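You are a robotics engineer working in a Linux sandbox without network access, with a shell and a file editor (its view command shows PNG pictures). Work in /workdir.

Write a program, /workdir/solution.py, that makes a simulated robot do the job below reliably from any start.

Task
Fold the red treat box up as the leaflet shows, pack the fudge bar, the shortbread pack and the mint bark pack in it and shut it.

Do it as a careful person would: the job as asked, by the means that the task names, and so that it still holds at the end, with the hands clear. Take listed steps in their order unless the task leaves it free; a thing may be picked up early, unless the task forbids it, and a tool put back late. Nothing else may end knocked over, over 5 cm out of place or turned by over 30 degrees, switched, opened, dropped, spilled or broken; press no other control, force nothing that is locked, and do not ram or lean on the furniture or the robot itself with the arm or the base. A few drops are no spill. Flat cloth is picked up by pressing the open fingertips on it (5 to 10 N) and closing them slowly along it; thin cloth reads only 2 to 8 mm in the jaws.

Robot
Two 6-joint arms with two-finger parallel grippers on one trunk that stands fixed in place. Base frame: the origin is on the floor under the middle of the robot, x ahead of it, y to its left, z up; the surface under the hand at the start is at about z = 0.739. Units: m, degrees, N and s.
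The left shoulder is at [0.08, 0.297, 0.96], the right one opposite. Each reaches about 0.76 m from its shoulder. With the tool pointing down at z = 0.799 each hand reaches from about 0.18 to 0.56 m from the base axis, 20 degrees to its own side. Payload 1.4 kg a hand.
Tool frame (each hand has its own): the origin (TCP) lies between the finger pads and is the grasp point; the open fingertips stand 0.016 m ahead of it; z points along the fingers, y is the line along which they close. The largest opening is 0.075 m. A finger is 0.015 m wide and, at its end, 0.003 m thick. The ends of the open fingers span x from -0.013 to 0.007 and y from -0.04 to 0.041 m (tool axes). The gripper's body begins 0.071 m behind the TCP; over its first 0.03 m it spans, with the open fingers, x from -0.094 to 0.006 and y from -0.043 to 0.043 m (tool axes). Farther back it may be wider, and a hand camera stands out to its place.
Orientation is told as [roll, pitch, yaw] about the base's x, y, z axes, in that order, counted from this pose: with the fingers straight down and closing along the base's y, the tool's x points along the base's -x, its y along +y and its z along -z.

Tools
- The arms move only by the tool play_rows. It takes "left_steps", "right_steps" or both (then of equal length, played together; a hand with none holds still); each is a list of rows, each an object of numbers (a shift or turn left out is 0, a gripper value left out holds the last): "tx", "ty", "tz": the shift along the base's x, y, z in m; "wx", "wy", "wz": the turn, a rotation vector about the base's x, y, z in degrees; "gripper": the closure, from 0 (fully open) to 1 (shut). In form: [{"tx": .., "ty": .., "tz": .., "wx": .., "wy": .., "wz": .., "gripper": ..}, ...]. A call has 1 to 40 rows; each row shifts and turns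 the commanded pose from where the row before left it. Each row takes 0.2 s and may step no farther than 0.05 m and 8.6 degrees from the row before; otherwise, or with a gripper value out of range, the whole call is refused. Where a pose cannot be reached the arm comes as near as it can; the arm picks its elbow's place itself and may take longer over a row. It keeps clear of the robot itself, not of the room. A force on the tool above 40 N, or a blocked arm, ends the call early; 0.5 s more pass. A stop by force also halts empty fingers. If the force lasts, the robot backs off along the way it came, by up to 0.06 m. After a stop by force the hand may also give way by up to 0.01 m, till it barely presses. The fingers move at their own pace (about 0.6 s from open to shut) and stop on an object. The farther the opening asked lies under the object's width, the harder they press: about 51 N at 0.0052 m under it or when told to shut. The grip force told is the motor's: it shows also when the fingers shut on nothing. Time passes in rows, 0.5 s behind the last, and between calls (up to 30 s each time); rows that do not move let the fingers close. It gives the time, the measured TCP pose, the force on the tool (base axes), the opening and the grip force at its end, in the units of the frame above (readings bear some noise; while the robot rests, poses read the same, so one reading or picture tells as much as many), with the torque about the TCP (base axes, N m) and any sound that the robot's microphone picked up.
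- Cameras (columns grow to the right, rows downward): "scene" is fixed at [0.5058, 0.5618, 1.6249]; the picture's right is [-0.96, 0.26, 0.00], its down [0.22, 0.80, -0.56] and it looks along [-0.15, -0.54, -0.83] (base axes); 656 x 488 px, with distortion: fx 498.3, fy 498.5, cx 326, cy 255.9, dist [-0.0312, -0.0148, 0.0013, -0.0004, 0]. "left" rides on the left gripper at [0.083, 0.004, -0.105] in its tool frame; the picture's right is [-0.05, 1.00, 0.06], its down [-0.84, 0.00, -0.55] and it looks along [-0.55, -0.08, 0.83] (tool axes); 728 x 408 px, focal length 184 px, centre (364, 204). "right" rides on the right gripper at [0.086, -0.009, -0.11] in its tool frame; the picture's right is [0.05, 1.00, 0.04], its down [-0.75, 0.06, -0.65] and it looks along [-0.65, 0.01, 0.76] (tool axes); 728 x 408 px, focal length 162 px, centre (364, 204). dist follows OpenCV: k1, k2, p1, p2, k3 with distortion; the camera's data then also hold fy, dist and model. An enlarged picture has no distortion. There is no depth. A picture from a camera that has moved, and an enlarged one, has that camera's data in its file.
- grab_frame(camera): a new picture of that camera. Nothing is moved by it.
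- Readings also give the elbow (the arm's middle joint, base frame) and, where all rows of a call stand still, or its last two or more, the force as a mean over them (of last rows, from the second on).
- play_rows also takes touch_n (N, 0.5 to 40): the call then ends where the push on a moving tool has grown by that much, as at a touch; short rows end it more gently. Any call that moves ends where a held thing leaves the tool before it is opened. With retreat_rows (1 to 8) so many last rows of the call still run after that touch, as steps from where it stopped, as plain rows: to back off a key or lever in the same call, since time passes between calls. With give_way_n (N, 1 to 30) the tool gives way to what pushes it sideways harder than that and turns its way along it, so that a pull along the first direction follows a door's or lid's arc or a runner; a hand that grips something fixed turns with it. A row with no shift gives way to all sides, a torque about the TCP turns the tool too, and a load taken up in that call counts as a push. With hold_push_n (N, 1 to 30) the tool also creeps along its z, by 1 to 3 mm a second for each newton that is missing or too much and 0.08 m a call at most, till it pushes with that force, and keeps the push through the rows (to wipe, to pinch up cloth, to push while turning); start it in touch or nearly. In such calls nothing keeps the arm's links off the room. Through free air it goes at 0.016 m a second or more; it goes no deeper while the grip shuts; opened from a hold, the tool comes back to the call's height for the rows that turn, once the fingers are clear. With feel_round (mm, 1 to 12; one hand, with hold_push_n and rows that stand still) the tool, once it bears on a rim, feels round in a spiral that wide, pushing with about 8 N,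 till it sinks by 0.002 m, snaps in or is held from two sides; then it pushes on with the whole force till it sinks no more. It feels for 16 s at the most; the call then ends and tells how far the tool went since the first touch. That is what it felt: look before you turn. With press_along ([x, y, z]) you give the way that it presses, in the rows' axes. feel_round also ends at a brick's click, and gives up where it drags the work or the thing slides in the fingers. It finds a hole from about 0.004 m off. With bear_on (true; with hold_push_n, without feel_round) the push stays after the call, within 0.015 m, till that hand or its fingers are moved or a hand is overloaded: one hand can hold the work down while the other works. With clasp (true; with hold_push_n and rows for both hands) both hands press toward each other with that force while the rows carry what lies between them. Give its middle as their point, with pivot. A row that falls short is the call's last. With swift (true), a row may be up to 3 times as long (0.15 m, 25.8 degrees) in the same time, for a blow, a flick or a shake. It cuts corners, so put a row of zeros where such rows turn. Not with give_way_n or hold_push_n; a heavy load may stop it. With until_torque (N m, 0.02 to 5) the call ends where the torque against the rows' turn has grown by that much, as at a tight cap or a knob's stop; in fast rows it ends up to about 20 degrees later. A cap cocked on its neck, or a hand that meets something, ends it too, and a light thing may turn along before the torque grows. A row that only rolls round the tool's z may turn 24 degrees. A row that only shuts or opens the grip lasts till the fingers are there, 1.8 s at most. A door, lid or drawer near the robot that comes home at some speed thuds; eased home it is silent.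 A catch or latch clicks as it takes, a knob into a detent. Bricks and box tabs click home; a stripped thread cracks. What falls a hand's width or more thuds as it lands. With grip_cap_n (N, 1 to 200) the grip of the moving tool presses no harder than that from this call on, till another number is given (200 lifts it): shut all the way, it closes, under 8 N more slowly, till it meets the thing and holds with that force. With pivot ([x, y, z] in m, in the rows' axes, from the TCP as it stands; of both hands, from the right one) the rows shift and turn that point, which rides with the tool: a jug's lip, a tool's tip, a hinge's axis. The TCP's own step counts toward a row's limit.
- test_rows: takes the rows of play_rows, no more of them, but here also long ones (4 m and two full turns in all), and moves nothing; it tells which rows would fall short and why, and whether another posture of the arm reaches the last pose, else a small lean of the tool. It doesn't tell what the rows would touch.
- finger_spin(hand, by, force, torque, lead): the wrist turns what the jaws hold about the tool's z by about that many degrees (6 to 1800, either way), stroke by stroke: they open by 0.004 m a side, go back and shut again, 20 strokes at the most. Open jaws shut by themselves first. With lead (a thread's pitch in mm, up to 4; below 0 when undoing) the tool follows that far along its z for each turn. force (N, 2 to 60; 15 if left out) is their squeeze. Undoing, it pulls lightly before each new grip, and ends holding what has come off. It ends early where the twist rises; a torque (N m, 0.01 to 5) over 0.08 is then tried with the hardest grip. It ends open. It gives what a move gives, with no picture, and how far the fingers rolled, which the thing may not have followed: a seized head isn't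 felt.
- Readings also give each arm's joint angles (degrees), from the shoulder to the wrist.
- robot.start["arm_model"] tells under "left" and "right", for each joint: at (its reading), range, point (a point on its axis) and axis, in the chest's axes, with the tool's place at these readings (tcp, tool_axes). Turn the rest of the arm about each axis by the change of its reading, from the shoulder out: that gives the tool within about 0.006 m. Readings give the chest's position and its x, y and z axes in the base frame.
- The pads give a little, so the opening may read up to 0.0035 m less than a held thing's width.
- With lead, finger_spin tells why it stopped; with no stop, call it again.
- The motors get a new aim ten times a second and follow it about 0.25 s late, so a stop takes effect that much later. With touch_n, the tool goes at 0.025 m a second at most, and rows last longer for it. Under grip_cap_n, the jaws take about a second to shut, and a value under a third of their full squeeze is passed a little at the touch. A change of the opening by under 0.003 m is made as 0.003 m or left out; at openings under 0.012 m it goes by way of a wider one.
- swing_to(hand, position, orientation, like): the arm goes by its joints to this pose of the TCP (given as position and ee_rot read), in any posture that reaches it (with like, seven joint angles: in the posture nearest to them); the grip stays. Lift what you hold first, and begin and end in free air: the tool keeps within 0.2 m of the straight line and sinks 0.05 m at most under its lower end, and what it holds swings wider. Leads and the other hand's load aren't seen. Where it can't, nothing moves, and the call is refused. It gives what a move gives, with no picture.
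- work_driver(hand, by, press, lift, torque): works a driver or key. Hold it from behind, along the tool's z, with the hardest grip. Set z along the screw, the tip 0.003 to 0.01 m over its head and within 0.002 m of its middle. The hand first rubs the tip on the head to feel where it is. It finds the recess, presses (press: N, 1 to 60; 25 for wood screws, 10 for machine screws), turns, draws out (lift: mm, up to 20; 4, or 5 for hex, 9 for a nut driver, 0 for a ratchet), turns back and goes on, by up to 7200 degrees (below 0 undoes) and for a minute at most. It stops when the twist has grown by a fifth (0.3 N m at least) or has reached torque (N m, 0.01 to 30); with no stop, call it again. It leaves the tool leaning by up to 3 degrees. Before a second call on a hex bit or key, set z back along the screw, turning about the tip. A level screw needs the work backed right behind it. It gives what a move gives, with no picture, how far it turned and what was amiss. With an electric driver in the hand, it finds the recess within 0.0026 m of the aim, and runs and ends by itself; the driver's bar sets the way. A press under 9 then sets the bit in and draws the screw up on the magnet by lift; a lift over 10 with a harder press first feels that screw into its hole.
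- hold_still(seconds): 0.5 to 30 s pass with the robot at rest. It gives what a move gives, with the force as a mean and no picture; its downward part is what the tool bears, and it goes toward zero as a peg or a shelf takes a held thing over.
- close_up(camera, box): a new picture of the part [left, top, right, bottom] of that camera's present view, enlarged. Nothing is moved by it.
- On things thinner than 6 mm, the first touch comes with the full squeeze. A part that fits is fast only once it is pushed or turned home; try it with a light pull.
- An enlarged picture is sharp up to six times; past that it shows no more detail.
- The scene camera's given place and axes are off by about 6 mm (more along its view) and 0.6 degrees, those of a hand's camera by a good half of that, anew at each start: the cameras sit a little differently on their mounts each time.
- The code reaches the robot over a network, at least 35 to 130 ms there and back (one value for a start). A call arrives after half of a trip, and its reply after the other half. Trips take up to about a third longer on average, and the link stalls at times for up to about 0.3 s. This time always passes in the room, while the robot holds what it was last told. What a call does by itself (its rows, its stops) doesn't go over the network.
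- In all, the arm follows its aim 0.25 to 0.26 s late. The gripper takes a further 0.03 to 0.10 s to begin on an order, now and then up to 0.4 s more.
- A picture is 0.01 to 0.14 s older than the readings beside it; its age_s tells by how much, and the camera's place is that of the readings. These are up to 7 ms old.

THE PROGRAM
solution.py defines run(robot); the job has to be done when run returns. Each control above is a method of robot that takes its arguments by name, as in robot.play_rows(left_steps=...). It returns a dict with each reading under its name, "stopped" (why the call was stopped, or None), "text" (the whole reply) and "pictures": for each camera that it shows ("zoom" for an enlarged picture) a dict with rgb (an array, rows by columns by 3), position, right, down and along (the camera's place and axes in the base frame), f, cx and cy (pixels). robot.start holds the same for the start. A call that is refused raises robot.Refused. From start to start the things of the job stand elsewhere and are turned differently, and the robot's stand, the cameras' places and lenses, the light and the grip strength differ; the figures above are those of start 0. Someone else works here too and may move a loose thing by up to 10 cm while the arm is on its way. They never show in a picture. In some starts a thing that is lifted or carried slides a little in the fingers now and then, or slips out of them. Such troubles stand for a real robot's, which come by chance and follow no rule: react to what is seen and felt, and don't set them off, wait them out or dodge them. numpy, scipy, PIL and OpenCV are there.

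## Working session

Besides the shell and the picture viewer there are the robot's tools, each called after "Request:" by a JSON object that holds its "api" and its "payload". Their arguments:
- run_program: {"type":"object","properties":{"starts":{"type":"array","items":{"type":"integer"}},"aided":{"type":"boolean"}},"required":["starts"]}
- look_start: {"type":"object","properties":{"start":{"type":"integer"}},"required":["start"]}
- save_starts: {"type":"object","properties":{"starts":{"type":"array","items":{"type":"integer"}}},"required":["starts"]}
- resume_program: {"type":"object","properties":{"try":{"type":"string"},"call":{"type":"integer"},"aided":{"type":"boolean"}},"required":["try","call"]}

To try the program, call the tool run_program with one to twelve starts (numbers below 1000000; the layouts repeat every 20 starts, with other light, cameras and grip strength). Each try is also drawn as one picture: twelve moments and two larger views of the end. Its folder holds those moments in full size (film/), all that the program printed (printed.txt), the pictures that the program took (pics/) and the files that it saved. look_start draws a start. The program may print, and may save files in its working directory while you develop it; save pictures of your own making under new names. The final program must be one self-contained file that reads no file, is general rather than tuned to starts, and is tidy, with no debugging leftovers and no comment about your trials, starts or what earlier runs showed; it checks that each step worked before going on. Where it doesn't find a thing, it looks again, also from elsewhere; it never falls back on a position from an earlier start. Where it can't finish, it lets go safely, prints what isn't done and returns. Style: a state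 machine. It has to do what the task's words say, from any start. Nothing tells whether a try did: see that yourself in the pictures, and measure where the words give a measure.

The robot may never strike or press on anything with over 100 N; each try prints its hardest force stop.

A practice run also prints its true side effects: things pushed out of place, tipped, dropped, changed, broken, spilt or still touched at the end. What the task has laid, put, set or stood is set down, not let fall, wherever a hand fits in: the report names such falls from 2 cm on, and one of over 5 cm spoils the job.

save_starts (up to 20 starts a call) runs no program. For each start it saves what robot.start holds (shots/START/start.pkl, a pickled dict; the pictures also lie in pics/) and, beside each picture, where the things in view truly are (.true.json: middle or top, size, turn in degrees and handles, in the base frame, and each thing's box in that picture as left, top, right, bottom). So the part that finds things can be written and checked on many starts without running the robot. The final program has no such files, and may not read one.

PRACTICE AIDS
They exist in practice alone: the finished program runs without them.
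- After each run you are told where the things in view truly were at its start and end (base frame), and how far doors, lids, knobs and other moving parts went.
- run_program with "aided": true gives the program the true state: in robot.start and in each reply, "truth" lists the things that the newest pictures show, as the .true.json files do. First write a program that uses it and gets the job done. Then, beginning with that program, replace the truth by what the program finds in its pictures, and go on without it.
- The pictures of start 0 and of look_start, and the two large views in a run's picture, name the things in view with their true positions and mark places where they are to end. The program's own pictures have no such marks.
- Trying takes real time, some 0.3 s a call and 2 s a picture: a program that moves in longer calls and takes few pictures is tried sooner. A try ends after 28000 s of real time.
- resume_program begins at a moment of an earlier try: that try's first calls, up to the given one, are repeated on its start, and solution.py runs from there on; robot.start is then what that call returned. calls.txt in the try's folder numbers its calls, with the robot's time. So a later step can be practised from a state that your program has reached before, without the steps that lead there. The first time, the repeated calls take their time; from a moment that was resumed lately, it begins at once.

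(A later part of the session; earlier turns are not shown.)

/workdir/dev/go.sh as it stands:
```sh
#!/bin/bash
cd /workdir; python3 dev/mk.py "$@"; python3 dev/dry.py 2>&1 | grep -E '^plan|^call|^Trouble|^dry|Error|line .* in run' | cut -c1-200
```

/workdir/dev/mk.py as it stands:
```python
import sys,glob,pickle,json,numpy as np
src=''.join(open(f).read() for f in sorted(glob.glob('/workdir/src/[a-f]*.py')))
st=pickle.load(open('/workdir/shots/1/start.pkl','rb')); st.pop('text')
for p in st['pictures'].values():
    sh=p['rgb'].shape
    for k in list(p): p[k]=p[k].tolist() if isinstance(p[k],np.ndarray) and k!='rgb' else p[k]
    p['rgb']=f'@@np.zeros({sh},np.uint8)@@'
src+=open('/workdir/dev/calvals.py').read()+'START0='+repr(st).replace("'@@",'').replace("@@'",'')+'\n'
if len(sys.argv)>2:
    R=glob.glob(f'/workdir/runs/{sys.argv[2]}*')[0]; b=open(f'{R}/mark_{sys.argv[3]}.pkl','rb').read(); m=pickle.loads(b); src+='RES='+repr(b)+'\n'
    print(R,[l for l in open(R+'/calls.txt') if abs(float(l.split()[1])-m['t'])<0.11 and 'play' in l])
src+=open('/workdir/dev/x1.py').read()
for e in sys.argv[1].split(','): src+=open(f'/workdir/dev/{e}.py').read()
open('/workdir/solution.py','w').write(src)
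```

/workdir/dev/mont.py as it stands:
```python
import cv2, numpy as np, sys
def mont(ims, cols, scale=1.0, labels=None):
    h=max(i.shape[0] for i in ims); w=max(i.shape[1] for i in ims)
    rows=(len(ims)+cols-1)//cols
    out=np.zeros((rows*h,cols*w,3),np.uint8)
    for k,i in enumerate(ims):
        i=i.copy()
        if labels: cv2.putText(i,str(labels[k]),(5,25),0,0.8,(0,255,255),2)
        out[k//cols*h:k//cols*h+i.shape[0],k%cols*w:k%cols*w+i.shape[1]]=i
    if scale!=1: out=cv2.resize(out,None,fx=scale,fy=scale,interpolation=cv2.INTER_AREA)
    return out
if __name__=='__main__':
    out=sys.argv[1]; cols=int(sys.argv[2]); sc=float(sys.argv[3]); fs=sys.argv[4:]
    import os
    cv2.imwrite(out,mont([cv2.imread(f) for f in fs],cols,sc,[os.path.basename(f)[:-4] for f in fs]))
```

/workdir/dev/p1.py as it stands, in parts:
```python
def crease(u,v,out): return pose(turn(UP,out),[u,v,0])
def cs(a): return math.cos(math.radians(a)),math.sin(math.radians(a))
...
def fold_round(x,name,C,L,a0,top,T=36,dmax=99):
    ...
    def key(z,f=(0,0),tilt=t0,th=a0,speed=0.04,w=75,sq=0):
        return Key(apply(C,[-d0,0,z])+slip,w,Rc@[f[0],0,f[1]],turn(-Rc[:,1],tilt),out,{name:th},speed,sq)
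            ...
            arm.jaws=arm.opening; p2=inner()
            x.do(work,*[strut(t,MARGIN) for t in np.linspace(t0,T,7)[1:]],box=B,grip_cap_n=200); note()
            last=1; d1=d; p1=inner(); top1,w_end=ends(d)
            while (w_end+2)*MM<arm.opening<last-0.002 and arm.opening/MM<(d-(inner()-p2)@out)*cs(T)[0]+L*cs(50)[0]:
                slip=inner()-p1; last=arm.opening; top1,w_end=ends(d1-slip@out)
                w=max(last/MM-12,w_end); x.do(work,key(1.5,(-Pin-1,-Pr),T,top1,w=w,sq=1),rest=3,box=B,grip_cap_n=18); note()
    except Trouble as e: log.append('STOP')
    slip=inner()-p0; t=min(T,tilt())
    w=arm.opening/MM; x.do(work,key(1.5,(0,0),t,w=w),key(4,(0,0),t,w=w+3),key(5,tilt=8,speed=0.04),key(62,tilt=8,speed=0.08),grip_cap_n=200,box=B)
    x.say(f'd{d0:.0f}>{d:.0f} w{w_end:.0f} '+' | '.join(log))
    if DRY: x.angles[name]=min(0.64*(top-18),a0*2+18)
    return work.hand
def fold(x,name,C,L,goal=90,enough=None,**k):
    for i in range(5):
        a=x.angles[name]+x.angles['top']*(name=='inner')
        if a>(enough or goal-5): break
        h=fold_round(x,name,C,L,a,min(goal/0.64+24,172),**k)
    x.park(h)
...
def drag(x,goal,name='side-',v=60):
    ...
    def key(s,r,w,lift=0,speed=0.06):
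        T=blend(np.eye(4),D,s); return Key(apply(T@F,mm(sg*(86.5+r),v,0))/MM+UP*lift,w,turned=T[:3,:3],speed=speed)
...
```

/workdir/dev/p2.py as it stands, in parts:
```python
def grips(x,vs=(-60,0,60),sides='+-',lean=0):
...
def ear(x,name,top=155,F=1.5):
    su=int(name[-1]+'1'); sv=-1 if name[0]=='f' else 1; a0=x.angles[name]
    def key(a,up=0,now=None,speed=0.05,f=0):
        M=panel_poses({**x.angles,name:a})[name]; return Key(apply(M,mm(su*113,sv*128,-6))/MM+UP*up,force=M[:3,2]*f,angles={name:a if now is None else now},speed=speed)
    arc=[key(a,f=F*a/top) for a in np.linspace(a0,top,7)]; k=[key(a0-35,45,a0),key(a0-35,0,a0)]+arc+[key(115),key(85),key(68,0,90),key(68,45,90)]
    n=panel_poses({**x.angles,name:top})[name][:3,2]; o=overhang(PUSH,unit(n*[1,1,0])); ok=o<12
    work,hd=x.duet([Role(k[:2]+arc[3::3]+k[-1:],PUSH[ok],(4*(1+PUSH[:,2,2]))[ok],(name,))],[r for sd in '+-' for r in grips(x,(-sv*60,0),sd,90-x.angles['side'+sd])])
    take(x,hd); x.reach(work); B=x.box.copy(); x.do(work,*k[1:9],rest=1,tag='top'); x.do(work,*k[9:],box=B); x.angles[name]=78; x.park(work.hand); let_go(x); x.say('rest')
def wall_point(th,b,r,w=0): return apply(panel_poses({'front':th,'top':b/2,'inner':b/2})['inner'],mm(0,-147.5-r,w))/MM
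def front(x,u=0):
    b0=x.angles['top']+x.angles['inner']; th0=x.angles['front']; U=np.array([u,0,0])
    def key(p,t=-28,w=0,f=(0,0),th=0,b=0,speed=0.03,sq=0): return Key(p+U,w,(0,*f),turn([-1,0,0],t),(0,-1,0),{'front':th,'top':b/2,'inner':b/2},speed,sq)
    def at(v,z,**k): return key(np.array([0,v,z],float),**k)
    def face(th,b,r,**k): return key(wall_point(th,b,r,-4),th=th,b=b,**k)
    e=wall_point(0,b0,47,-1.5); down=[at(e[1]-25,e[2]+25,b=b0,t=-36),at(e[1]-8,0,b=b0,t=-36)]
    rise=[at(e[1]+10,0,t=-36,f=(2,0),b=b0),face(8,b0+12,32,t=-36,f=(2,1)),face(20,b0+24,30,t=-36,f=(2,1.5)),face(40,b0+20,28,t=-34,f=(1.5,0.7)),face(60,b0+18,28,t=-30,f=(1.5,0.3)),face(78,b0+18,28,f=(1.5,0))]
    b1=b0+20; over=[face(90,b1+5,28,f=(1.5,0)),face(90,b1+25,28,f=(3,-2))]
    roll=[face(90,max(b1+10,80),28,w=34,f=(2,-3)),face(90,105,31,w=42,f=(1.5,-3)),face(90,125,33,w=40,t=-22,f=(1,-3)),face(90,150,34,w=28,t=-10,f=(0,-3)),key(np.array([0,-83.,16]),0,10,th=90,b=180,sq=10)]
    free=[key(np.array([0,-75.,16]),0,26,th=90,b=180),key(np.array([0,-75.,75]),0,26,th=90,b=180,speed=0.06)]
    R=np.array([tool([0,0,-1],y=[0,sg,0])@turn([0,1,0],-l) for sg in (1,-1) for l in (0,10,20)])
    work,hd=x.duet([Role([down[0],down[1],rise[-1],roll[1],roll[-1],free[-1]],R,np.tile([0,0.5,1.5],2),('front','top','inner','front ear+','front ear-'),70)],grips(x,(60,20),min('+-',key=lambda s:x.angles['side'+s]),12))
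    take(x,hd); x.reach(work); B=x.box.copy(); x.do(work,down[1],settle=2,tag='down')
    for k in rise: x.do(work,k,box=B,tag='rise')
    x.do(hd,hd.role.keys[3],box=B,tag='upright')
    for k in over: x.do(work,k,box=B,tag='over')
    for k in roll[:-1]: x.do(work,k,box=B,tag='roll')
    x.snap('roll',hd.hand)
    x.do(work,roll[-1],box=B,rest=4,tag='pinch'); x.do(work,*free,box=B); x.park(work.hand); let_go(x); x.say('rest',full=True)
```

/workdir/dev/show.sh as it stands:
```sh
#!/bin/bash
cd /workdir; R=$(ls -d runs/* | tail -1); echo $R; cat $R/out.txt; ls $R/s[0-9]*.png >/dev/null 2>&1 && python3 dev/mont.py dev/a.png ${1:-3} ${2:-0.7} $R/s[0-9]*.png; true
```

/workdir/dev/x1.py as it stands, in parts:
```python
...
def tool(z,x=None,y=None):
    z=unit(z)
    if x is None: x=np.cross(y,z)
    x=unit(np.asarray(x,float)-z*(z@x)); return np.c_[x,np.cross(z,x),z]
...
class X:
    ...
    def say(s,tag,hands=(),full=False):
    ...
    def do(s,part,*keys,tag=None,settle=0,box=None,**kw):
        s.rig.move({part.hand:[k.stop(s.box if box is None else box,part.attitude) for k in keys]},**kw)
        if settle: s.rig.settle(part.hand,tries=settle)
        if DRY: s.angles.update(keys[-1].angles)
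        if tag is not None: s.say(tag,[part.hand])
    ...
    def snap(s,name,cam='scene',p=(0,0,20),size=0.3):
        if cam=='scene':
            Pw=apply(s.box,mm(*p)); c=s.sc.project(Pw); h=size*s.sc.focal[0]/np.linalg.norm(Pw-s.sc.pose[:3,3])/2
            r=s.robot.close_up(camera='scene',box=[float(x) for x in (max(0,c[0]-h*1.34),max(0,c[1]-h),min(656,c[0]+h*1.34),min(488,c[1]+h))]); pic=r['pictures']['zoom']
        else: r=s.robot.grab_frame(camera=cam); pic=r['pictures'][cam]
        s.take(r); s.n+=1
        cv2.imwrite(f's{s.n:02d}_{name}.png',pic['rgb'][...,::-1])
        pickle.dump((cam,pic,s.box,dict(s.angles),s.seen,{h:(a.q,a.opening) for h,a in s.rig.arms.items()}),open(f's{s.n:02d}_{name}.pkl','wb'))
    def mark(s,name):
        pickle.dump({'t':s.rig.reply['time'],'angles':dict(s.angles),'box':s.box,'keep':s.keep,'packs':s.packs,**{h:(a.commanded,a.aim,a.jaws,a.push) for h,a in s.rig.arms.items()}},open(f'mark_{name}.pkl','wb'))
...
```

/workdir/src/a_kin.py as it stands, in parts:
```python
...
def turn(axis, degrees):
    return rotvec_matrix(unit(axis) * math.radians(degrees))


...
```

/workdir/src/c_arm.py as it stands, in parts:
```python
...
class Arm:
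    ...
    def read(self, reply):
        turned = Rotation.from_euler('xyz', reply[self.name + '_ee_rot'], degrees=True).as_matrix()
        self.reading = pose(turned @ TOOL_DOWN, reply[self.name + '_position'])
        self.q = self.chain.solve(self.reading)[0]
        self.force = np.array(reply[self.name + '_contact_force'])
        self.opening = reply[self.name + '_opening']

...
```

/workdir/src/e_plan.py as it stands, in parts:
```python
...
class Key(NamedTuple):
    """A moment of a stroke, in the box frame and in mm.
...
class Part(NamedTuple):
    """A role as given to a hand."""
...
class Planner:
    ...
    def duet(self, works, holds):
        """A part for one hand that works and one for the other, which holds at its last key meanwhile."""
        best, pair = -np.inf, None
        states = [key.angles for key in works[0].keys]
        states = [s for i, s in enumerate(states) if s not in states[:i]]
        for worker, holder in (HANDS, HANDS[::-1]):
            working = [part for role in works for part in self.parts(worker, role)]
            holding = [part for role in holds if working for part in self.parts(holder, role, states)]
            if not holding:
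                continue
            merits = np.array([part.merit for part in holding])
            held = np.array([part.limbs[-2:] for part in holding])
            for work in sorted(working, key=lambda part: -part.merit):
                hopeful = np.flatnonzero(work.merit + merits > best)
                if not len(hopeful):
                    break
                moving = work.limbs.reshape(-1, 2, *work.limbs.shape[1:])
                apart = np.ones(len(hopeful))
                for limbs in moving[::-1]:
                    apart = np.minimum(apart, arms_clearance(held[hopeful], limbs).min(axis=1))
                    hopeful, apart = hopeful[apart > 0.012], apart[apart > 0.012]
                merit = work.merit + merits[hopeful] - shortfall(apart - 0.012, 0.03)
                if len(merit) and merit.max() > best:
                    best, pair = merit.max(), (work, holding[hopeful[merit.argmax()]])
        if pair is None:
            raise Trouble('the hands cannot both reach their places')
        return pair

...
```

Request:
{"api": "run_program", "payload": {"starts": [1], "aided": true}}

```text
start 1: the program ran to its end; ended at 262 s after 120 calls; force stops 0; side effects: none; picture: runs/054_start1/film.png
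truly, at the start (base frame, m): red treat box middle [0.365, 0.037, 0.74], turned -179.0 degrees; fudge bar middle [0.206, 0.441, 0.749], turned -117.0 degrees; red treat box inside top [0.365, 0.035, 0.742], turned -179.0 degrees; shortbread pack middle [0.525, 0.138, 0.748], turned -92.0 degrees; mint bark pack middle [0.586, -0.322, 0.748], turned 9.0 degrees; red treat box wall top middle [0.363, 0.181, 0.74], turned to -0.0 degrees (shut 90.0, open 0.0); red treat box front wall middle [0.363, 0.153, 0.74], turned to -0.0 degrees (shut 90.0, open 0.0); red treat box inner wall middle [0.362, 0.208, 0.74], turned to 0.0 degrees (shut 90.0, open 0.0); red treat box right front ear middle [0.252, 0.153, 0.74], turned to -0.0 degrees (shut 90.0, open 0.0); red treat box left front ear middle [0.474, 0.156, 0.74], turned to -0.0 degrees (shut 90.0, open 0.0); red treat box right back ear middle [0.255, -0.081, 0.74], turned to 0.0 degrees (shut 90.0, open 0.0); red treat box right side middle [0.253, 0.035, 0.74], turned to 0.0 degrees (shut 90.0, open 0.0); red treat box back wall middle [0.366, -0.08, 0.74], turned to -0.0 degrees (shut 90.0, open 0.0); red treat box left side middle [0.476, 0.038, 0.74], turned to 0.0 degrees (shut 90.0, open 0.0); red treat box right lid wing middle [0.267, -0.195, 0.74], turned to 0.0 degrees (shut 90.0, open 0.0); red treat box lid middle [0.368, -0.191, 0.74], turned to 0.0 degrees (shut 90.0, open 0.0)
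truly, at the end (base frame, m): red treat box middle [0.41, 0.006, 0.74], turned -180.0 degrees; fudge bar middle [0.206, 0.441, 0.749], turned -117.0 degrees; red treat box inside top [0.41, 0.005, 0.742], turned -180.0 degrees; shortbread pack middle [0.536, 0.138, 0.748], turned -99.0 degrees; mint bark pack middle [0.586, -0.322, 0.748], turned 9.0 degrees; red treat box lid flap middle [0.411, -0.327, 0.74], turned to 0.0 degrees (shut 90.0, open 0.0); red treat box right lid wing middle [0.309, -0.225, 0.74], turned to 0.0 degrees (shut 90.0, open 0.0); red treat box lid middle [0.41, -0.221, 0.74], turned to -0.0 degrees (shut 90.0, open 0.0); red treat box left lid wing middle [0.511, -0.224, 0.74], turned to 0.0 degrees (shut 90.0, open 0.0); spray bottle middle [0.709, -0.453, 0.874], turned -158.0 degrees; red treat box right back ear middle [0.316, -0.109, 0.764], turned to -7.2 degrees (shut 90.0, open 0.0); red treat box inner wall middle [0.409, 0.178, 0.74], turned to -0.0 degrees (shut 90.0, open 0.0); red treat box back wall middle [0.41, -0.11, 0.74], turned to 0.0 degrees (shut 90.0, open 0.0); red treat box right front ear middle [0.315, 0.123, 0.764], turned to -7.0 degrees (shut 90.0, open 0.0); red treat box wall top middle [0.409, 0.15, 0.74], turned to -0.0 degrees (shut 90.0, open 0.0); red treat box left back ear middle [0.513, -0.103, 0.765], turned to -38.5 degrees (shut 90.0, open 0.0)
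truly, parts that move: red treat box wall top turns from 90 (shut) to 0 (open) degrees: -0 at the start, -0 to -0 on the way, -0 at the end; red treat box front wall turns from 90 (shut) to 0 (open) degrees: -0 at the start, -0 to 0.1 on the way, 0 at the end; red treat box inner wall turns from 90 (shut) to 0 (open) degrees: 0 at the start, 0 to 0 on the way, -0 at the end; red treat box right front ear turns from 90 (shut) to 0 (open) degrees: -0 at the start, -20.6 to 0.1 on the way, -7 at the end; red treat box left front ear turns from 90 (shut) to 0 (open) degrees: -0 at the start, -77.3 to -0 on the way, -20 at the end; red treat box right back ear turns from 90 (shut) to 0 (open) degrees: 0 at the start, -20.9 to 0.1 on the way, -7.2 at the end; red treat box right side turns from 90 (shut) to 0 (open) degrees: 0 at the start, 0 to 145.9 on the way, 80.6 at the end; red treat box back wall turns from 90 (shut) to 0 (open) degrees: -0 at the start, -0 to 0.1 on the way, 0 at the end
```

```bash
cd /workdir && dev/show.sh 2 0.8
```

```text
runs/054_start1
plan 0.0s left at(-66 0 2) z(0 0 -100) x(0 -100 0) -0.0;
d20>20 w21 21,23 | 69/12:0 t-2 d21 b2 | 58/8:49 t36 d14 b0 box(365 37 -179) side-=23
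d23>26 w26 25,26 | 70/8:23 t-2 d26 b-0 | 53/0:78 t35 d23 b-0 box(356 35 -179) side-=39
d30>31 w19 28,31 | 64/5:46 t-1 d31 b0 | 40/0:105 t34 d30 b0 | 28/0:119 t35 d31 b-0 | 19/6:137 t36 d29 b0 box(344 30 -178) side-=72
d50>53 w15 49,54 | 55/3:85 t-3 d53 b0 | 58/0:107 t34 d53 b0 | 46/0:122 t35 d54 b0 | 34/3:140 t36 d53 b0 | 24/8:149 t38 d48 b-0 | 15/8:151 t38 d40 b-0 box(341 28 -178) front ear-=-15 side-=86 back ear-=-16
d50>51 w15 50,52 | 52/6:92 t-2 d52 b1 | 44/0:122 t35 d52 b1 | 32/0:141 t36 d52 b1 | 21/8:153 t38 d47 b1 | 14/8:161 t37 d43 b0 box(340 27 -178) front ear-=-38 side-=92 back ear-=-39
plan 0.0s right at(-146 93 75) z(-4 0 -100) x(0 100 0) -0.0;
grip R(-87 59 27) e(-1 -1 -1) F(5 4 1) o2.2/55N box(339 27 -177)
dragged R(-87 60 26) e(4 1 -2) F(9 5 2) o2.2/55N box(399 -2 -180) front ear-=-18
free R(-89 55 70) e(0 -3 -5) F(0 2 -2) o30.1/0N box(399 -2 -180)
plan 0.0s left at(66 -30 2) z(0 17 -98) x(0 -98 -17) -0.5;
d20>20 w21 20,17 | 66/15:0 t-2 d20 b2 | 58/8:48 t35 d15 b2 box(397 0 -179) front ear-=-22 side+=21
d23>17 w19 22,20 | 61/13:22 t-0 d17 b0 | 53/0:64 t35 d14 b-0 box(396 0 -179) front ear-=-23 side+=31
d26>18 w20 25,23 | 59/12:33 t0 d18 b0 | 47/2:81 t36 d16 b0 box(400 1 -179) front ear-=-21 side+=41
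d31>29 w29 31,28 | 63/2:45 t-1 d30 b1 | 40/0:104 t34 d29 b1 | 28/0:118 t35 d28 b1 box(408 5 -180) side+=62
d45>41 w19 46,41 | 57/2:72 t-1 d42 b1 | 50/0:107 t34 d43 b1 | 38/0:122 t35 d43 b1 | 25/7:142 t35 d41 b1 | 20/8:146 t36 d38 b1 box(410 6 -180) front ear+=-7 back ear+=-7 side+=81
```

```bash
cd /workdir; python3 - <<'EOF'
p='/workdir/dev/p1.py'; s=open(p).read()
s=s.replace("x.do(work,key(1.5,(0,0),t,w=w),key(4,(0,0),t,w=w+3),key(5,tilt=8,speed=0.04),key(62,tilt=8,speed=0.08),grip_cap_n=200,box=B)",
"x.do(work,key(1.5,(0,-14),t,w=w),key(1.5,(0,-14),8,speed=0.04),key(1.5,tilt=8),key(62,tilt=8,speed=0.08),grip_cap_n=200,box=B)")
open(p,'w').write(s)
p='/workdir/dev/p2.py'; s=open(p).read()
s=s.replace("[r for sd in '+-' for r in grips(x,(-sv*60,0),sd,90-x.angles['side'+sd])]","grips(x,(-sv*70,-sv*40),name[-1],3)")
open(p,'w').write(s)
EOF
cat > dev/e13.py <<'EOF'

def main(x):
    drag(x,(0.38,-0.03,-180))
    fold(x,'inner',crease(0,-144,-90),50,enough=8,T=26)
    ear(x,'front ear-'); ear(x,'front ear+'); x.snap('ears',p=(0,-80,30),size=0.3); x.mark('ears')
    front(x); x.snap('front',p=(0,-80,30),size=0.25); x.mark('front')
EOF
dev/go.sh p1,p2,e13 054 sides
```

```text
/workdir/runs/054_start1 ['118 260.7 s play_rows\n']
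plan 0.0s right at(-54 97 75) z(-3 0 -100) x(0 100 0) -0.0;
plan 0.0s left at(0 -125 2) z(-17 0 -98) x(98 0 -17) -0.6;
plan 0.2s left at(-51 -109 71) z(-59 0 -81) x(70 50 -51) -2.1; right at(-88 70 24) z(0 -26 -97) x(0 -97 26) -0.5;
plan 0.2s left at(57 -109 77) z(0 41 -91) x(50 79 35) -0.3; right at(88 70 24) z(0 -26 -97) x(0 97 -26) -0.5;
plan why right (0 -218 39) [0 3 6 6] [-182. 34. 1000. 1000.]
  File "/workdir/solution.py", line 801, in run
Trouble: the hands cannot both reach their places
```

```bash
cd /workdir && python3 - <<'EOF'
p='/workdir/src/e_plan.py'; s=open(p).read()
s=s.replace("            if not holding:\n                continue\n","            self.why.append((worker, len(working), len(holding)))  # DEV\n            if not holding:\n                continue\n")
open(p,'w').write(s)
EOF
sed -i 's/grips(x,(60,20),min/grips(x,(75,45),min/' dev/p2.py; dev/go.sh p1,p2,e13 054 sides | tail -5
```

```text
plan 0.0s right at(-54 97 75) z(-3 0 -100) x(0 100 0) -0.0;
plan 0.0s left at(0 -125 2) z(-17 0 -98) x(98 0 -17) -0.6;
plan 0.2s left at(-51 -109 71) z(-59 0 -81) x(70 50 -51) -2.1; right at(-88 70 24) z(0 -26 -97) x(0 -97 26) -0.5;
plan 0.2s left at(57 -109 77) z(0 41 -91) x(50 79 35) -0.3; right at(88 70 24) z(0 -26 -97) x(0 97 -26) -0.5;
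plan 0.1s left at(0 -75 75) z(0 0 -100) x(100 0 0) -0.0; right at(91 75 23) z(0 0 -100) x(0 100 0) -5.2;
```

```bash
cd /workdir && sed -i 's/(0.38,-0.03,-180)/(0.39,-0.03,-180)/' dev/e13.py; dev/go.sh p1,p2,e13 054 sides | tail -7
```

```text
call 70 room 29.1 deg arms -12 trunk 59
dry ok
plan 0.0s right at(-64 97 75) z(-3 0 -100) x(0 100 0) -0.0;
plan 0.0s left at(0 -125 2) z(-17 0 -98) x(98 0 -17) -0.6;
plan 0.2s left at(-51 -109 71) z(-51 29 -81) x(85 33 -42) -2.9; right at(-88 70 24) z(0 -26 -97) x(0 -97 26) -0.5;
plan 0.3s left at(57 -109 77) z(18 10 -98) x(85 49 21) -0.1; right at(88 70 24) z(0 -50 -87) x(0 87 -50) -2.0;
plan 0.1s left at(0 -75 75) z(0 0 -100) x(100 0 0) -0.0; right at(91 75 23) z(0 0 -100) x(0 100 0) -0.6;
```

Request:
{"api": "resume_program", "payload": {"try": "054_start1", "call": 118, "aided": true}}

```text
start 1: the program ran to its end; ended at 459 s after 99 calls; force stops 0; side effects: none; picture: runs/055_start1/film.png
truly, at the start (base frame, m): red treat box middle [0.365, 0.037, 0.74], turned -179.0 degrees; fudge bar middle [0.206, 0.441, 0.749], turned -117.0 degrees; red treat box inside top [0.365, 0.035, 0.742], turned -179.0 degrees; shortbread pack middle [0.525, 0.138, 0.748], turned -92.0 degrees; mint bark pack middle [0.586, -0.322, 0.748], turned 9.0 degrees; red treat box wall top middle [0.363, 0.181, 0.74], turned to -0.0 degrees (shut 90.0, open 0.0); red treat box front wall middle [0.363, 0.153, 0.74], turned to -0.0 degrees (shut 90.0, open 0.0); red treat box inner wall middle [0.362, 0.208, 0.74], turned to 0.0 degrees (shut 90.0, open 0.0); red treat box right front ear middle [0.252, 0.153, 0.74], turned to -0.0 degrees (shut 90.0, open 0.0); red treat box left front ear middle [0.474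, 0.156, 0.74], turned to -0.0 degrees (shut 90.0, open 0.0); red treat box right back ear middle [0.255, -0.081, 0.74], turned to 0.0 degrees (shut 90.0, open 0.0); red treat box right side middle [0.253, 0.035, 0.74], turned to 0.0 degrees (shut 90.0, open 0.0); red treat box back wall middle [0.366, -0.08, 0.74], turned to -0.0 degrees (shut 90.0, open 0.0); red treat box left side middle [0.476, 0.038, 0.74], turned to 0.0 degrees (shut 90.0, open 0.0); red treat box right lid wing middle [0.267, -0.195, 0.74], turned to 0.0 degrees (shut 90.0, open 0.0); red treat box lid middle [0.368, -0.191, 0.74], turned to 0.0 degrees (shut 90.0, open 0.0)
truly, at the end (base frame, m): red treat box middle [0.381, -0.029, 0.74], turned 180.0 degrees; fudge bar middle [0.206, 0.441, 0.749], turned -117.0 degrees; red treat box inside top [0.381, -0.03, 0.742], turned 180.0 degrees; shortbread pack middle [0.538, 0.138, 0.748], turned -100.0 degrees; mint bark pack middle [0.586, -0.322, 0.748], turned 9.0 degrees; red treat box lid flap middle [0.38, -0.362, 0.74], turned to 0.0 degrees (shut 90.0, open 0.0); red treat box lid middle [0.38, -0.256, 0.74], turned to 0.0 degrees (shut 90.0, open 0.0); red treat box right lid wing middle [0.279, -0.259, 0.74], turned to 0.0 degrees (shut 90.0, open 0.0); red treat box left lid wing middle [0.481, -0.259, 0.74], turned to 0.0 degrees (shut 90.0, open 0.0); red treat box right back ear middle [0.287, -0.144, 0.764], turned to -7.2 degrees (shut 90.0, open 0.0); spray bottle middle [0.709, -0.453, 0.874], turned -158.0 degrees; red treat box back wall middle [0.38, -0.145, 0.74], turned to -0.0 degrees (shut 90.0, open 0.0); red treat box left back ear middle [0.475, -0.144, 0.764], turned to -13.7 degrees (shut 90.0, open 0.0);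 red treat box inner wall middle [0.381, 0.089, 0.809], turned to 14.8 degrees (shut 90.0, open 0.0)
truly, parts that move: red treat box wall top turns from 90 (shut) to 0 (open) degrees: -0 at the start, -0.1 to 65.9 on the way, 35.1 at the end; red treat box front wall turns from 90 (shut) to 0 (open) degrees: -0 at the start, -0.1 to 90.6 on the way, 51.4 at the end; red treat box inner wall turns from 90 (shut) to 0 (open) degrees: 0 at the start, 0 to 33.1 on the way, 14.8 at the end; red treat box right front ear turns from 90 (shut) to 0 (open) degrees: -0 at the start, -20.6 to 171 on the way, 89.4 at the end; red treat box left front ear turns from 90 (shut) to 0 (open) degrees: -0 at the start, -77.3 to 163 on the way, 88.4 at the end; red treat box right back ear turns from 90 (shut) to 0 (open) degrees: 0 at the start, -20.9 to 0.1 on the way, -7.2 at the end; red treat box right side turns from 90 (shut) to 0 (open) degrees: 0 at the start, 0 to 145.9 on the way, 80.9 at the end; red treat box back wall turns from 90 (shut) to 0 (open) degrees: -0 at the start, -0 to 0.1 on the way, -0 at the end
```

```bash
cd /workdir && dev/show.sh 2 0.8
```

```text
runs/055_start1
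plan 0.0s right at(-64 97 75) z(-3 0 -100) x(0 100 0) -0.0;
grip R(-88 60 26) e(-2 -1 -2) F(6 3 1) o2.2/55N box(409 7 -180) tilt1 front ear+=-7? front ear-=-23 back ear+=-7 side+=80 side-=91 back ear-=-38
dragged R(-88 60 24) e(4 0 -4) F(-7 -7 4) o2.2/55N box(384 -29 180) front ear-=-30
free R(-89 57 69) e(1 -3 -6) F(0 0 -3) o30.1/0N box(384 -30 180)
plan 0.0s left at(0 -125 2) z(-17 0 -98) x(98 0 -17) -0.7;
d19>19 w22 20,19 | 68/12:0 t-2 d21 b2 | 64/9:37 t25 d19 b2 box(384 -28 180) inner=6
d19>19 w22 19,18 | 67/7:6 t-2 d20 b1 | 62/8:43 t26 d18 b1 box(384 -26 180) inner=10
plan 0.2s left at(-52 -109 71) z(-51 29 -81) x(85 33 -42) -1.8; right at(-88 70 24) z(0 -26 -97) x(0 -97 26) -0.5;
grip R(-88 69 22) e(2 -2 -2) F(-2 0 14) o2.2/55N box(381 -26 -180) side-=87 back ear-=-1
top L(-70 -53 32) e(-5 2 5) F(6 -5 2) box(381 -27 -180) front ear-=163
rest box(381 -26 -180) front ear-=78? back ear-=-14
plan 0.2s left at(57 -109 77) z(0 41 -91) x(50 79 35) -0.3; right at(88 70 24) z(0 -26 -97) x(0 97 -26) -0.5;
grip R(87 69 24) e(0 -1 0) F(-1 0 16) o2.2/55N box(380 -26 -180) front ear-=84 side+=87
top L(75 -56 29) e(6 -1 -1) F(-5 1 -2) box(380 -26 -180) front ear+=171
rest box(380 -26 -180) front ear+=78?
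plan 0.1s left at(0 -75 75) z(0 0 -100) x(100 0 0) -0.0; right at(91 75 23) z(0 0 -100) x(0 100 0) -5.3;
grip R(90 75 23) e(0 0 -1) F(0 -2 15) o2.2/55N box(379 -26 -180) front ear+=89 side+=78
down L(-2 -203 0) e(-1 -1 0) F(3 -1 0) box(379 -26 -180)
rise L(1 -190 0) e(1 -6 0) F(-5 -7 -2) box(379 -26 -180)
rise L(1 -185 20) e(-1 -7 -2) F(1 -6 -2) box(380 -28 -180) top=6 front=4 inner=19
rise L(1 -172 42) e(-1 -6 -1) F(0 -6 -4) box(380 -28 -180) top=12 front=12 inner=28
rise L(2 -153 60) e(0 -5 -3) F(0 -3 -4) box(380 -28 -180) top=14 front=27 inner=30
rise L(2 -126 76) e(1 -1 -1) F(0 -3 -3) box(380 -28 -180) top=11 front=52 inner=25
rise L(3 -100 83) e(2 -1 0) F(7 -5 1) box(380 -28 -180) top=8 front=74 inner=22 front ear-=88
upright R(85 75 23) e(-1 1 -1) F(4 4 12) o2.2/56N box(380 -28 -180) side+=92
over L(2 -78 83) e(1 0 2) F(7 -5 2) box(380 -28 180) front=89 front ear-=89
over L(3 -69 78) e(1 1 4) F(6 -6 4) box(380 -28 180) top=14 front=90 inner=28
roll L(1 -69 67) e(-1 8 11) F(0 -1 11) o34.1/1N box(380 -28 180) top=26 inner=33
roll L(2 -66 67) e(0 10 28) F(0 -5 18) o41.8/0N box(380 -28 180) top=30 inner=27
roll L(1 -64 65) e(0 12 36) F(5 -7 19) o41.8/0N box(380 -28 180) top=38 inner=24 front ear-=91
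roll L(1 -67 56) e(-1 13 36) F(4 -5 18) o27.7/0N box(380 -28 180) top=55 inner=20
pinch L(1 -81 51) e(-1 9 35) F(5 -5 16) box(380 -28 180) top=66 front ear-=93
rest box(381 -28 180) top=66? front=90? inner=15 front ear+=90? front ear-=93? back ear+=-7 side+=92? side-=87? back ear-=-14
```

```bash
cd /workdir; python3 - <<'EOF'
p='/workdir/dev/p2.py'; s=open(p).read()
a=s.index("    b1=b0+20;"); b=s.index("    free=[")
s=s[:a]+'''    def span(b,r,v,t,f): p=wall_point(90,b,r,-3); return key(p,t,min(75,(p[1]-v)/cs(t)[0]),f,90,b)
    b1=b0+20; over=[face(90,b1+5,28,f=(1,0)),span(b1+12,28,-120,-28,(1,-1))]
    roll=[span(65,28,-114,-28,(1,-3)),span(90,29,-108,-26,(0.5,-4)),span(110,31,-102,-22,(0,-4)),span(130,32,-96,-14,(0,-3)),span(150,33,-94,-6,(0,-2)),key(np.array([0,-83.,16]),0,10,th=90,b=180,sq=10)]
'''+s[b:]
open(p,'w').write(s)
EOF
cat > dev/e13.py <<'EOF'

def main(x):
    front(x); x.snap('front',p=(0,-80,30),size=0.25); x.mark('front')
EOF
dev/go.sh p1,p2,e13 055 ears
```

```text
/workdir/runs/055_start1 ['181 402.2 s play_rows\n']
call 25 room 31.0 deg arms -12 trunk 50
dry ok
plan 0.1s left at(0 -75 75) z(0 0 -100) x(100 0 0) -0.0; right at(91 75 23) z(0 0 -100) x(0 100 0) -5.3;
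```

Request:
{"api": "resume_program", "payload": {"try": "055_start1", "call": 181, "aided": true}}

```text
start 1: the program ran to its end; ended at 461 s after 37 calls; force stops 0; side effects: none; picture: runs/056_start1/film.png
truly, at the start (base frame, m): red treat box middle [0.365, 0.037, 0.74], turned -179.0 degrees; fudge bar middle [0.206, 0.441, 0.749], turned -117.0 degrees; red treat box inside top [0.365, 0.035, 0.742], turned -179.0 degrees; shortbread pack middle [0.525, 0.138, 0.748], turned -92.0 degrees; mint bark pack middle [0.586, -0.322, 0.748], turned 9.0 degrees; red treat box wall top middle [0.363, 0.181, 0.74], turned to -0.0 degrees (shut 90.0, open 0.0); red treat box front wall middle [0.363, 0.153, 0.74], turned to -0.0 degrees (shut 90.0, open 0.0); red treat box inner wall middle [0.362, 0.208, 0.74], turned to 0.0 degrees (shut 90.0, open 0.0); red treat box right front ear middle [0.252, 0.153, 0.74], turned to -0.0 degrees (shut 90.0, open 0.0); red treat box left front ear middle [0.474, 0.156, 0.74], turned to -0.0 degrees (shut 90.0, open 0.0); red treat box right back ear middle [0.255, -0.081, 0.74], turned to 0.0 degrees (shut 90.0, open 0.0); red treat box right side middle [0.253, 0.035, 0.74], turned to 0.0 degrees (shut 90.0, open 0.0); red treat box back wall middle [0.366, -0.08, 0.74], turned to -0.0 degrees (shut 90.0, open 0.0); red treat box left side middle [0.476, 0.038, 0.74], turned to 0.0 degrees (shut 90.0, open 0.0); red treat box right lid wing middle [0.267, -0.195, 0.74], turned to 0.0 degrees (shut 90.0, open 0.0); red treat box lid middle [0.368, -0.191, 0.74], turned to 0.0 degrees (shut 90.0, open 0.0)
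truly, at the end (base frame, m): red treat box middle [0.386, -0.026, 0.74], turned 180.0 degrees; fudge bar middle [0.206, 0.441, 0.749], turned -117.0 degrees; red treat box inside top [0.386, -0.027, 0.742], turned 180.0 degrees; shortbread pack middle [0.538, 0.138, 0.748], turned -100.0 degrees; mint bark pack middle [0.586, -0.322, 0.748], turned 9.0 degrees; red treat box lid flap middle [0.385, -0.359, 0.74], turned to 0.0 degrees (shut 90.0, open 0.0); red treat box lid middle [0.385, -0.253, 0.74], turned to 0.0 degrees (shut 90.0, open 0.0); red treat box right lid wing middle [0.284, -0.256, 0.74], turned to 0.0 degrees (shut 90.0, open 0.0); red treat box left lid wing middle [0.486, -0.256, 0.74], turned to 0.0 degrees (shut 90.0, open 0.0); red treat box right back ear middle [0.292, -0.141, 0.764], turned to -7.2 degrees (shut 90.0, open 0.0); spray bottle middle [0.709, -0.453, 0.874], turned -158.0 degrees; red treat box back wall middle [0.386, -0.142, 0.74], turned to -0.0 degrees (shut 90.0, open 0.0); red treat box left back ear middle [0.479, -0.141, 0.765], turned to -13.7 degrees (shut 90.0, open 0.0)
truly, parts that move: red treat box wall top turns from 90 (shut) to 0 (open) degrees: -0 at the start, -0.4 to 79.8 on the way, 44.2 at the end; red treat box front wall turns from 90 (shut) to 0 (open) degrees: -0 at the start, -0.1 to 90.5 on the way, 48.3 at the end; red treat box inner wall turns from 90 (shut) to 0 (open) degrees: 0 at the start, 0 to 87.7 on the way, 45.9 at the end; red treat box right front ear turns from 90 (shut) to 0 (open) degrees: -0 at the start, -7 to 171 on the way, 89.3 at the end; red treat box left front ear turns from 90 (shut) to 0 (open) degrees: -0 at the start, -29.8 to 163 on the way, 86.5 at the end; red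 treat box right back ear turns from 90 (shut) to 0 (open) degrees: 0 at the start, -7.2 to 0 on the way, -7.2 at the end; red treat box right side turns from 90 (shut) to 0 (open) degrees: 0 at the start, 0 to 92 on the way, 80.9 at the end; red treat box back wall turns from 90 (shut) to 0 (open) degrees: -0 at the start, -0 to 0.2 on the way, -0 at the end
```

```bash
cd /workdir && dev/show.sh 2 0.8 | grep -v '^rise'
```

```text
runs/056_start1
plan 0.1s left at(0 -75 75) z(0 0 -100) x(100 0 0) -0.0; right at(91 75 23) z(0 0 -100) x(0 100 0) -5.3;
grip R(90 75 23) e(0 0 0) F(0 -2 15) o2.2/55N box(378 -26 -179) inner=10? front ear+=89 front ear-=84 back ear+=-7 side+=78 side-=87 back ear-=-14
down L(-1 -202 1) e(-1 0 1) F(4 0 0) box(378 -26 -179)
upright R(85 75 23) e(-1 1 -1) F(5 4 14) o2.2/55N box(379 -28 180) side+=92
over L(4 -80 83) e(2 -1 2) F(8 -6 2) box(379 -28 180) front=86 front ear-=89
over L(3 -93 71) e(1 5 6) F(0 1 6) o54.3/0N box(379 -28 180) front=90 inner=25
roll L(3 -88 61) e(1 3 5) F(1 -3 7) o57.4/1N box(379 -28 180) top=19 inner=34
roll L(3 -80 48) e(1 5 3) F(6 -2 6) o57.4/2N box(379 -28 180) top=39 inner=38 front ear-=91
roll L(3 -76 38) e(1 5 2) F(6 -3 4) o50.4/1N box(379 -28 180) top=59 inner=40
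roll L(3 -76 34) e(1 3 5) F(6 -5 5) o36.1/0N box(379 -28 -180) top=76 front=86 inner=42 front ear-=89
NOTE ['stopped in row 3 (left hand): the held thing left the tool; the comman']
roll L(3 -79 29) e(0 3 7) F(6 -4 6) o27.5/4N box(380 -28 -180) top=80 inner=59
pinch L(3 -85 28) e(0 5 12) F(8 -7 6) o13.2/54N box(380 -28 180) front=89 inner=88 side-=88
rest box(386 -25 180) top=80? front=89? inner=88? front ear+=90? front ear-=90? back ear+=-7 side+=92? side-=88? back ear-=-14
```

```bash
cd /workdir && python3 - <<'EOF'
p='/workdir/dev/p2.py'; s=open(p).read()
s=s.replace("span(150,33,-94,-6,(0,-2)),key(np.array([0,-83.,16]),0,10,th=90,b=180,sq=10)]","span(145,38,-94,-6,(-1,-5)),at(-68,6,t=0,w=26,f=(-1,-5),th=90,b=160),at(-83,7,t=0,w=10,th=90,b=180,sq=10)]")
s=s.replace("x.do(work,roll[-1],box=B,rest=4,tag='pinch');","x.do(work,roll[-1],box=B,rest=4,tag='pinch'); x.snap('pinch',hd.hand); x.mark('pinch'); x.do(work,roll[-1]._replace(force=(0,0,-8)),box=B,rest=1,tag='down');")
open(p,'w').write(s)
EOF
dev/go.sh p1,p2,e13 055 ears
```

```text
/workdir/runs/055_start1 ['181 402.2 s play_rows\n']
call 24 room 42.0 deg arms 3 trunk 50
call 26 room 44.6 deg arms 10 trunk 50
call 27 room 31.0 deg arms -12 trunk 50
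dry ok
plan 0.1s left at(0 -75 75) z(0 0 -100) x(100 0 0) -0.0; right at(91 75 23) z(0 0 -100) x(0 100 0) -5.3;
```

Request:
{"api": "resume_program", "payload": {"try": "055_start1", "call": 181, "aided": true}}

```text
start 1: the program ran to its end; ended at 462 s after 38 calls; force stops 0; side effects: none; picture: runs/057_start1/film.png
truly, at the start (base frame, m): red treat box middle [0.365, 0.037, 0.74], turned -179.0 degrees; fudge bar middle [0.206, 0.441, 0.749], turned -117.0 degrees; red treat box inside top [0.365, 0.035, 0.742], turned -179.0 degrees; shortbread pack middle [0.525, 0.138, 0.748], turned -92.0 degrees; mint bark pack middle [0.586, -0.322, 0.748], turned 9.0 degrees; red treat box wall top middle [0.363, 0.181, 0.74], turned to -0.0 degrees (shut 90.0, open 0.0); red treat box front wall middle [0.363, 0.153, 0.74], turned to -0.0 degrees (shut 90.0, open 0.0); red treat box inner wall middle [0.362, 0.208, 0.74], turned to 0.0 degrees (shut 90.0, open 0.0); red treat box right front ear middle [0.252, 0.153, 0.74], turned to -0.0 degrees (shut 90.0, open 0.0); red treat box left front ear middle [0.474, 0.156, 0.74], turned to -0.0 degrees (shut 90.0, open 0.0); red treat box right back ear middle [0.255, -0.081, 0.74], turned to 0.0 degrees (shut 90.0, open 0.0); red treat box right side middle [0.253, 0.035, 0.74], turned to 0.0 degrees (shut 90.0, open 0.0); red treat box back wall middle [0.366, -0.08, 0.74], turned to -0.0 degrees (shut 90.0, open 0.0); red treat box left side middle [0.476, 0.038, 0.74], turned to 0.0 degrees (shut 90.0, open 0.0); red treat box right lid wing middle [0.267, -0.195, 0.74], turned to 0.0 degrees (shut 90.0, open 0.0); red treat box lid middle [0.368, -0.191, 0.74], turned to 0.0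 degrees (shut 90.0, open 0.0)
truly, at the end (base frame, m): red treat box middle [0.38, -0.028, 0.74], turned -180.0 degrees; fudge bar middle [0.206, 0.441, 0.749], turned -117.0 degrees; red treat box inside top [0.38, -0.029, 0.742], turned -180.0 degrees; shortbread pack middle [0.538, 0.138, 0.748], turned -100.0 degrees; mint bark pack middle [0.586, -0.322, 0.748], turned 9.0 degrees; red treat box lid flap middle [0.382, -0.361, 0.74], turned to 0.0 degrees (shut 90.0, open 0.0); red treat box lid middle [0.381, -0.255, 0.74], turned to 0.0 degrees (shut 90.0, open 0.0); red treat box right lid wing middle [0.28, -0.259, 0.74], turned to 0.0 degrees (shut 90.0, open 0.0); red treat box left lid wing middle [0.482, -0.258, 0.74], turned to 0.0 degrees (shut 90.0, open 0.0); red treat box right back ear middle [0.287, -0.144, 0.764], turned to -7.2 degrees (shut 90.0, open 0.0); spray bottle middle [0.709, -0.453, 0.874], turned -158.0 degrees; red treat box back wall middle [0.381, -0.144, 0.74], turned to -0.0 degrees (shut 90.0, open 0.0); red treat box left back ear middle [0.474, -0.142, 0.765], turned to -13.7 degrees (shut 90.0, open 0.0)
truly, parts that move: red treat box wall top turns from 90 (shut) to 0 (open) degrees: -0 at the start, -0.1 to 76.2 on the way, 41.4 at the end; red treat box front wall turns from 90 (shut) to 0 (open) degrees: -0 at the start, -0 to 90.5 on the way, 51.3 at the end; red treat box inner wall turns from 90 (shut) to 0 (open) degrees: 0 at the start, 0 to 111 on the way, 61.8 at the end; red treat box right front ear turns from 90 (shut) to 0 (open) degrees: -0 at the start, -0 to 90.1 on the way, 89.4 at the end; red treat box left front ear turns from 90 (shut) to 0 (open) degrees: -0 at the start, -0 to 92.1 on the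 way, 86.4 at the end; red treat box right back ear turns from 90 (shut) to 0 (open) degrees: 0 at the start, -7.2 to 0 on the way, -7.2 at the end; red treat box right side turns from 90 (shut) to 0 (open) degrees: 0 at the start, 0 to 92 on the way, 80.9 at the end; red treat box back wall turns from 90 (shut) to 0 (open) degrees: -0 at the start, -0 to -0 on the way, -0 at the end
```

```bash
cd /workdir && dev/show.sh 2 0.8 | tail -9
```

```text
roll L(3 -87 62) e(1 4 6) F(0 -2 7) o57.4/1N box(380 -28 -180) top=18 inner=34
roll L(2 -79 49) e(0 6 4) F(5 -3 6) o57.4/1N box(380 -28 -180) top=38 inner=39 front ear-=91
roll L(2 -75 38) e(0 6 3) F(6 -3 4) o50.2/2N box(380 -28 -180) top=57 inner=41
roll L(2 -78 31) e(0 2 2) F(6 -3 4) o38.5/1N box(380 -28 -180) top=72 front=86 inner=54 front ear-=89
roll L(2 -78 18) e(0 1 -2) F(5 -3 5) o33.0/1N box(380 -28 -180) top=76 front=87 inner=71 side-=89
roll L(2 -80 1) e(0 3 -5) F(5 -4 4) o27.1/8N box(380 -28 -180) inner=82
pinch L(0 -89 2) e(-1 1 -5) F(-7 6 -3) o8.6/40N box(380 -28 -180) top=69 front=90 inner=111
down L(0 -89 1) e(-1 1 -6) F(-5 6 10) o8.6/40N box(380 -28 -180)
rest box(380 -27 -180) top=69? front=90? inner=111? front ear+=90? front ear-=90? back ear+=-7 side+=92? side-=89? back ear-=-14
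```

View /workdir/dev/a.png

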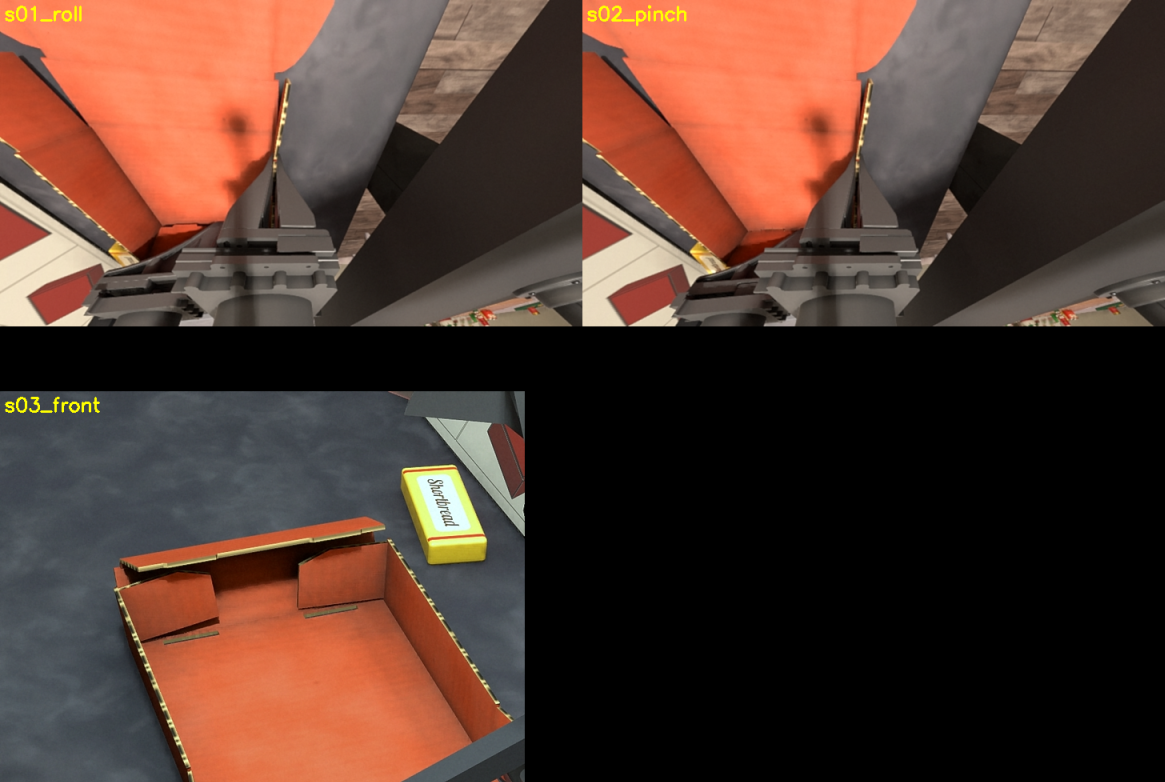

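```bash
cd /workdir && cat > dev/e14.py <<'EOF'

def main(x):
    B=x.box.copy(); L,R=x.arms['left'],x.arms['right']
    wk=Part('left',tool([0,0,-1],x=[1,0,0]),None,0,None); hd=Part('right',tool([0,0,-1],x=[0,1,0]),None,0,None)
    def side(l): T=turn([0,1,0],l); return Key([86.5,75,0]+T[:,2]*24,0,(0,0,-12),T)
    def k(z,w,f=0,sq=0): return Key((0,-88.2,z),w,(0,0,-f),squeeze=sq,speed=0.03)
    def show(t):
        x.snap(t,'right'); x.say(t,['left'],True)
    x.do(hd,side(1),box=B); x.do(wk,k(4,12),box=B,rest=2); show('loose')
    x.do(wk,k(14,12),box=B); show('up')
    x.do(wk,k(14,10,sq=10),box=B,grip_cap_n=14,rest=5); show('grip')
    x.do(wk,k(8,10,10,10),box=B,rest=1); show('10N')
    x.do(wk,k(3,10,22,10),box=B,rest=1); show('22N')
    x.do(wk,k(3,10,0,10),k(5,24),box=B,rest=1,grip_cap_n=200); show('open')
EOF
dev/go.sh p1,p2,e14 057 pinch
```

```text
/workdir/runs/057_start1 ['210 446.4 s play_rows\n']
dry ok
```

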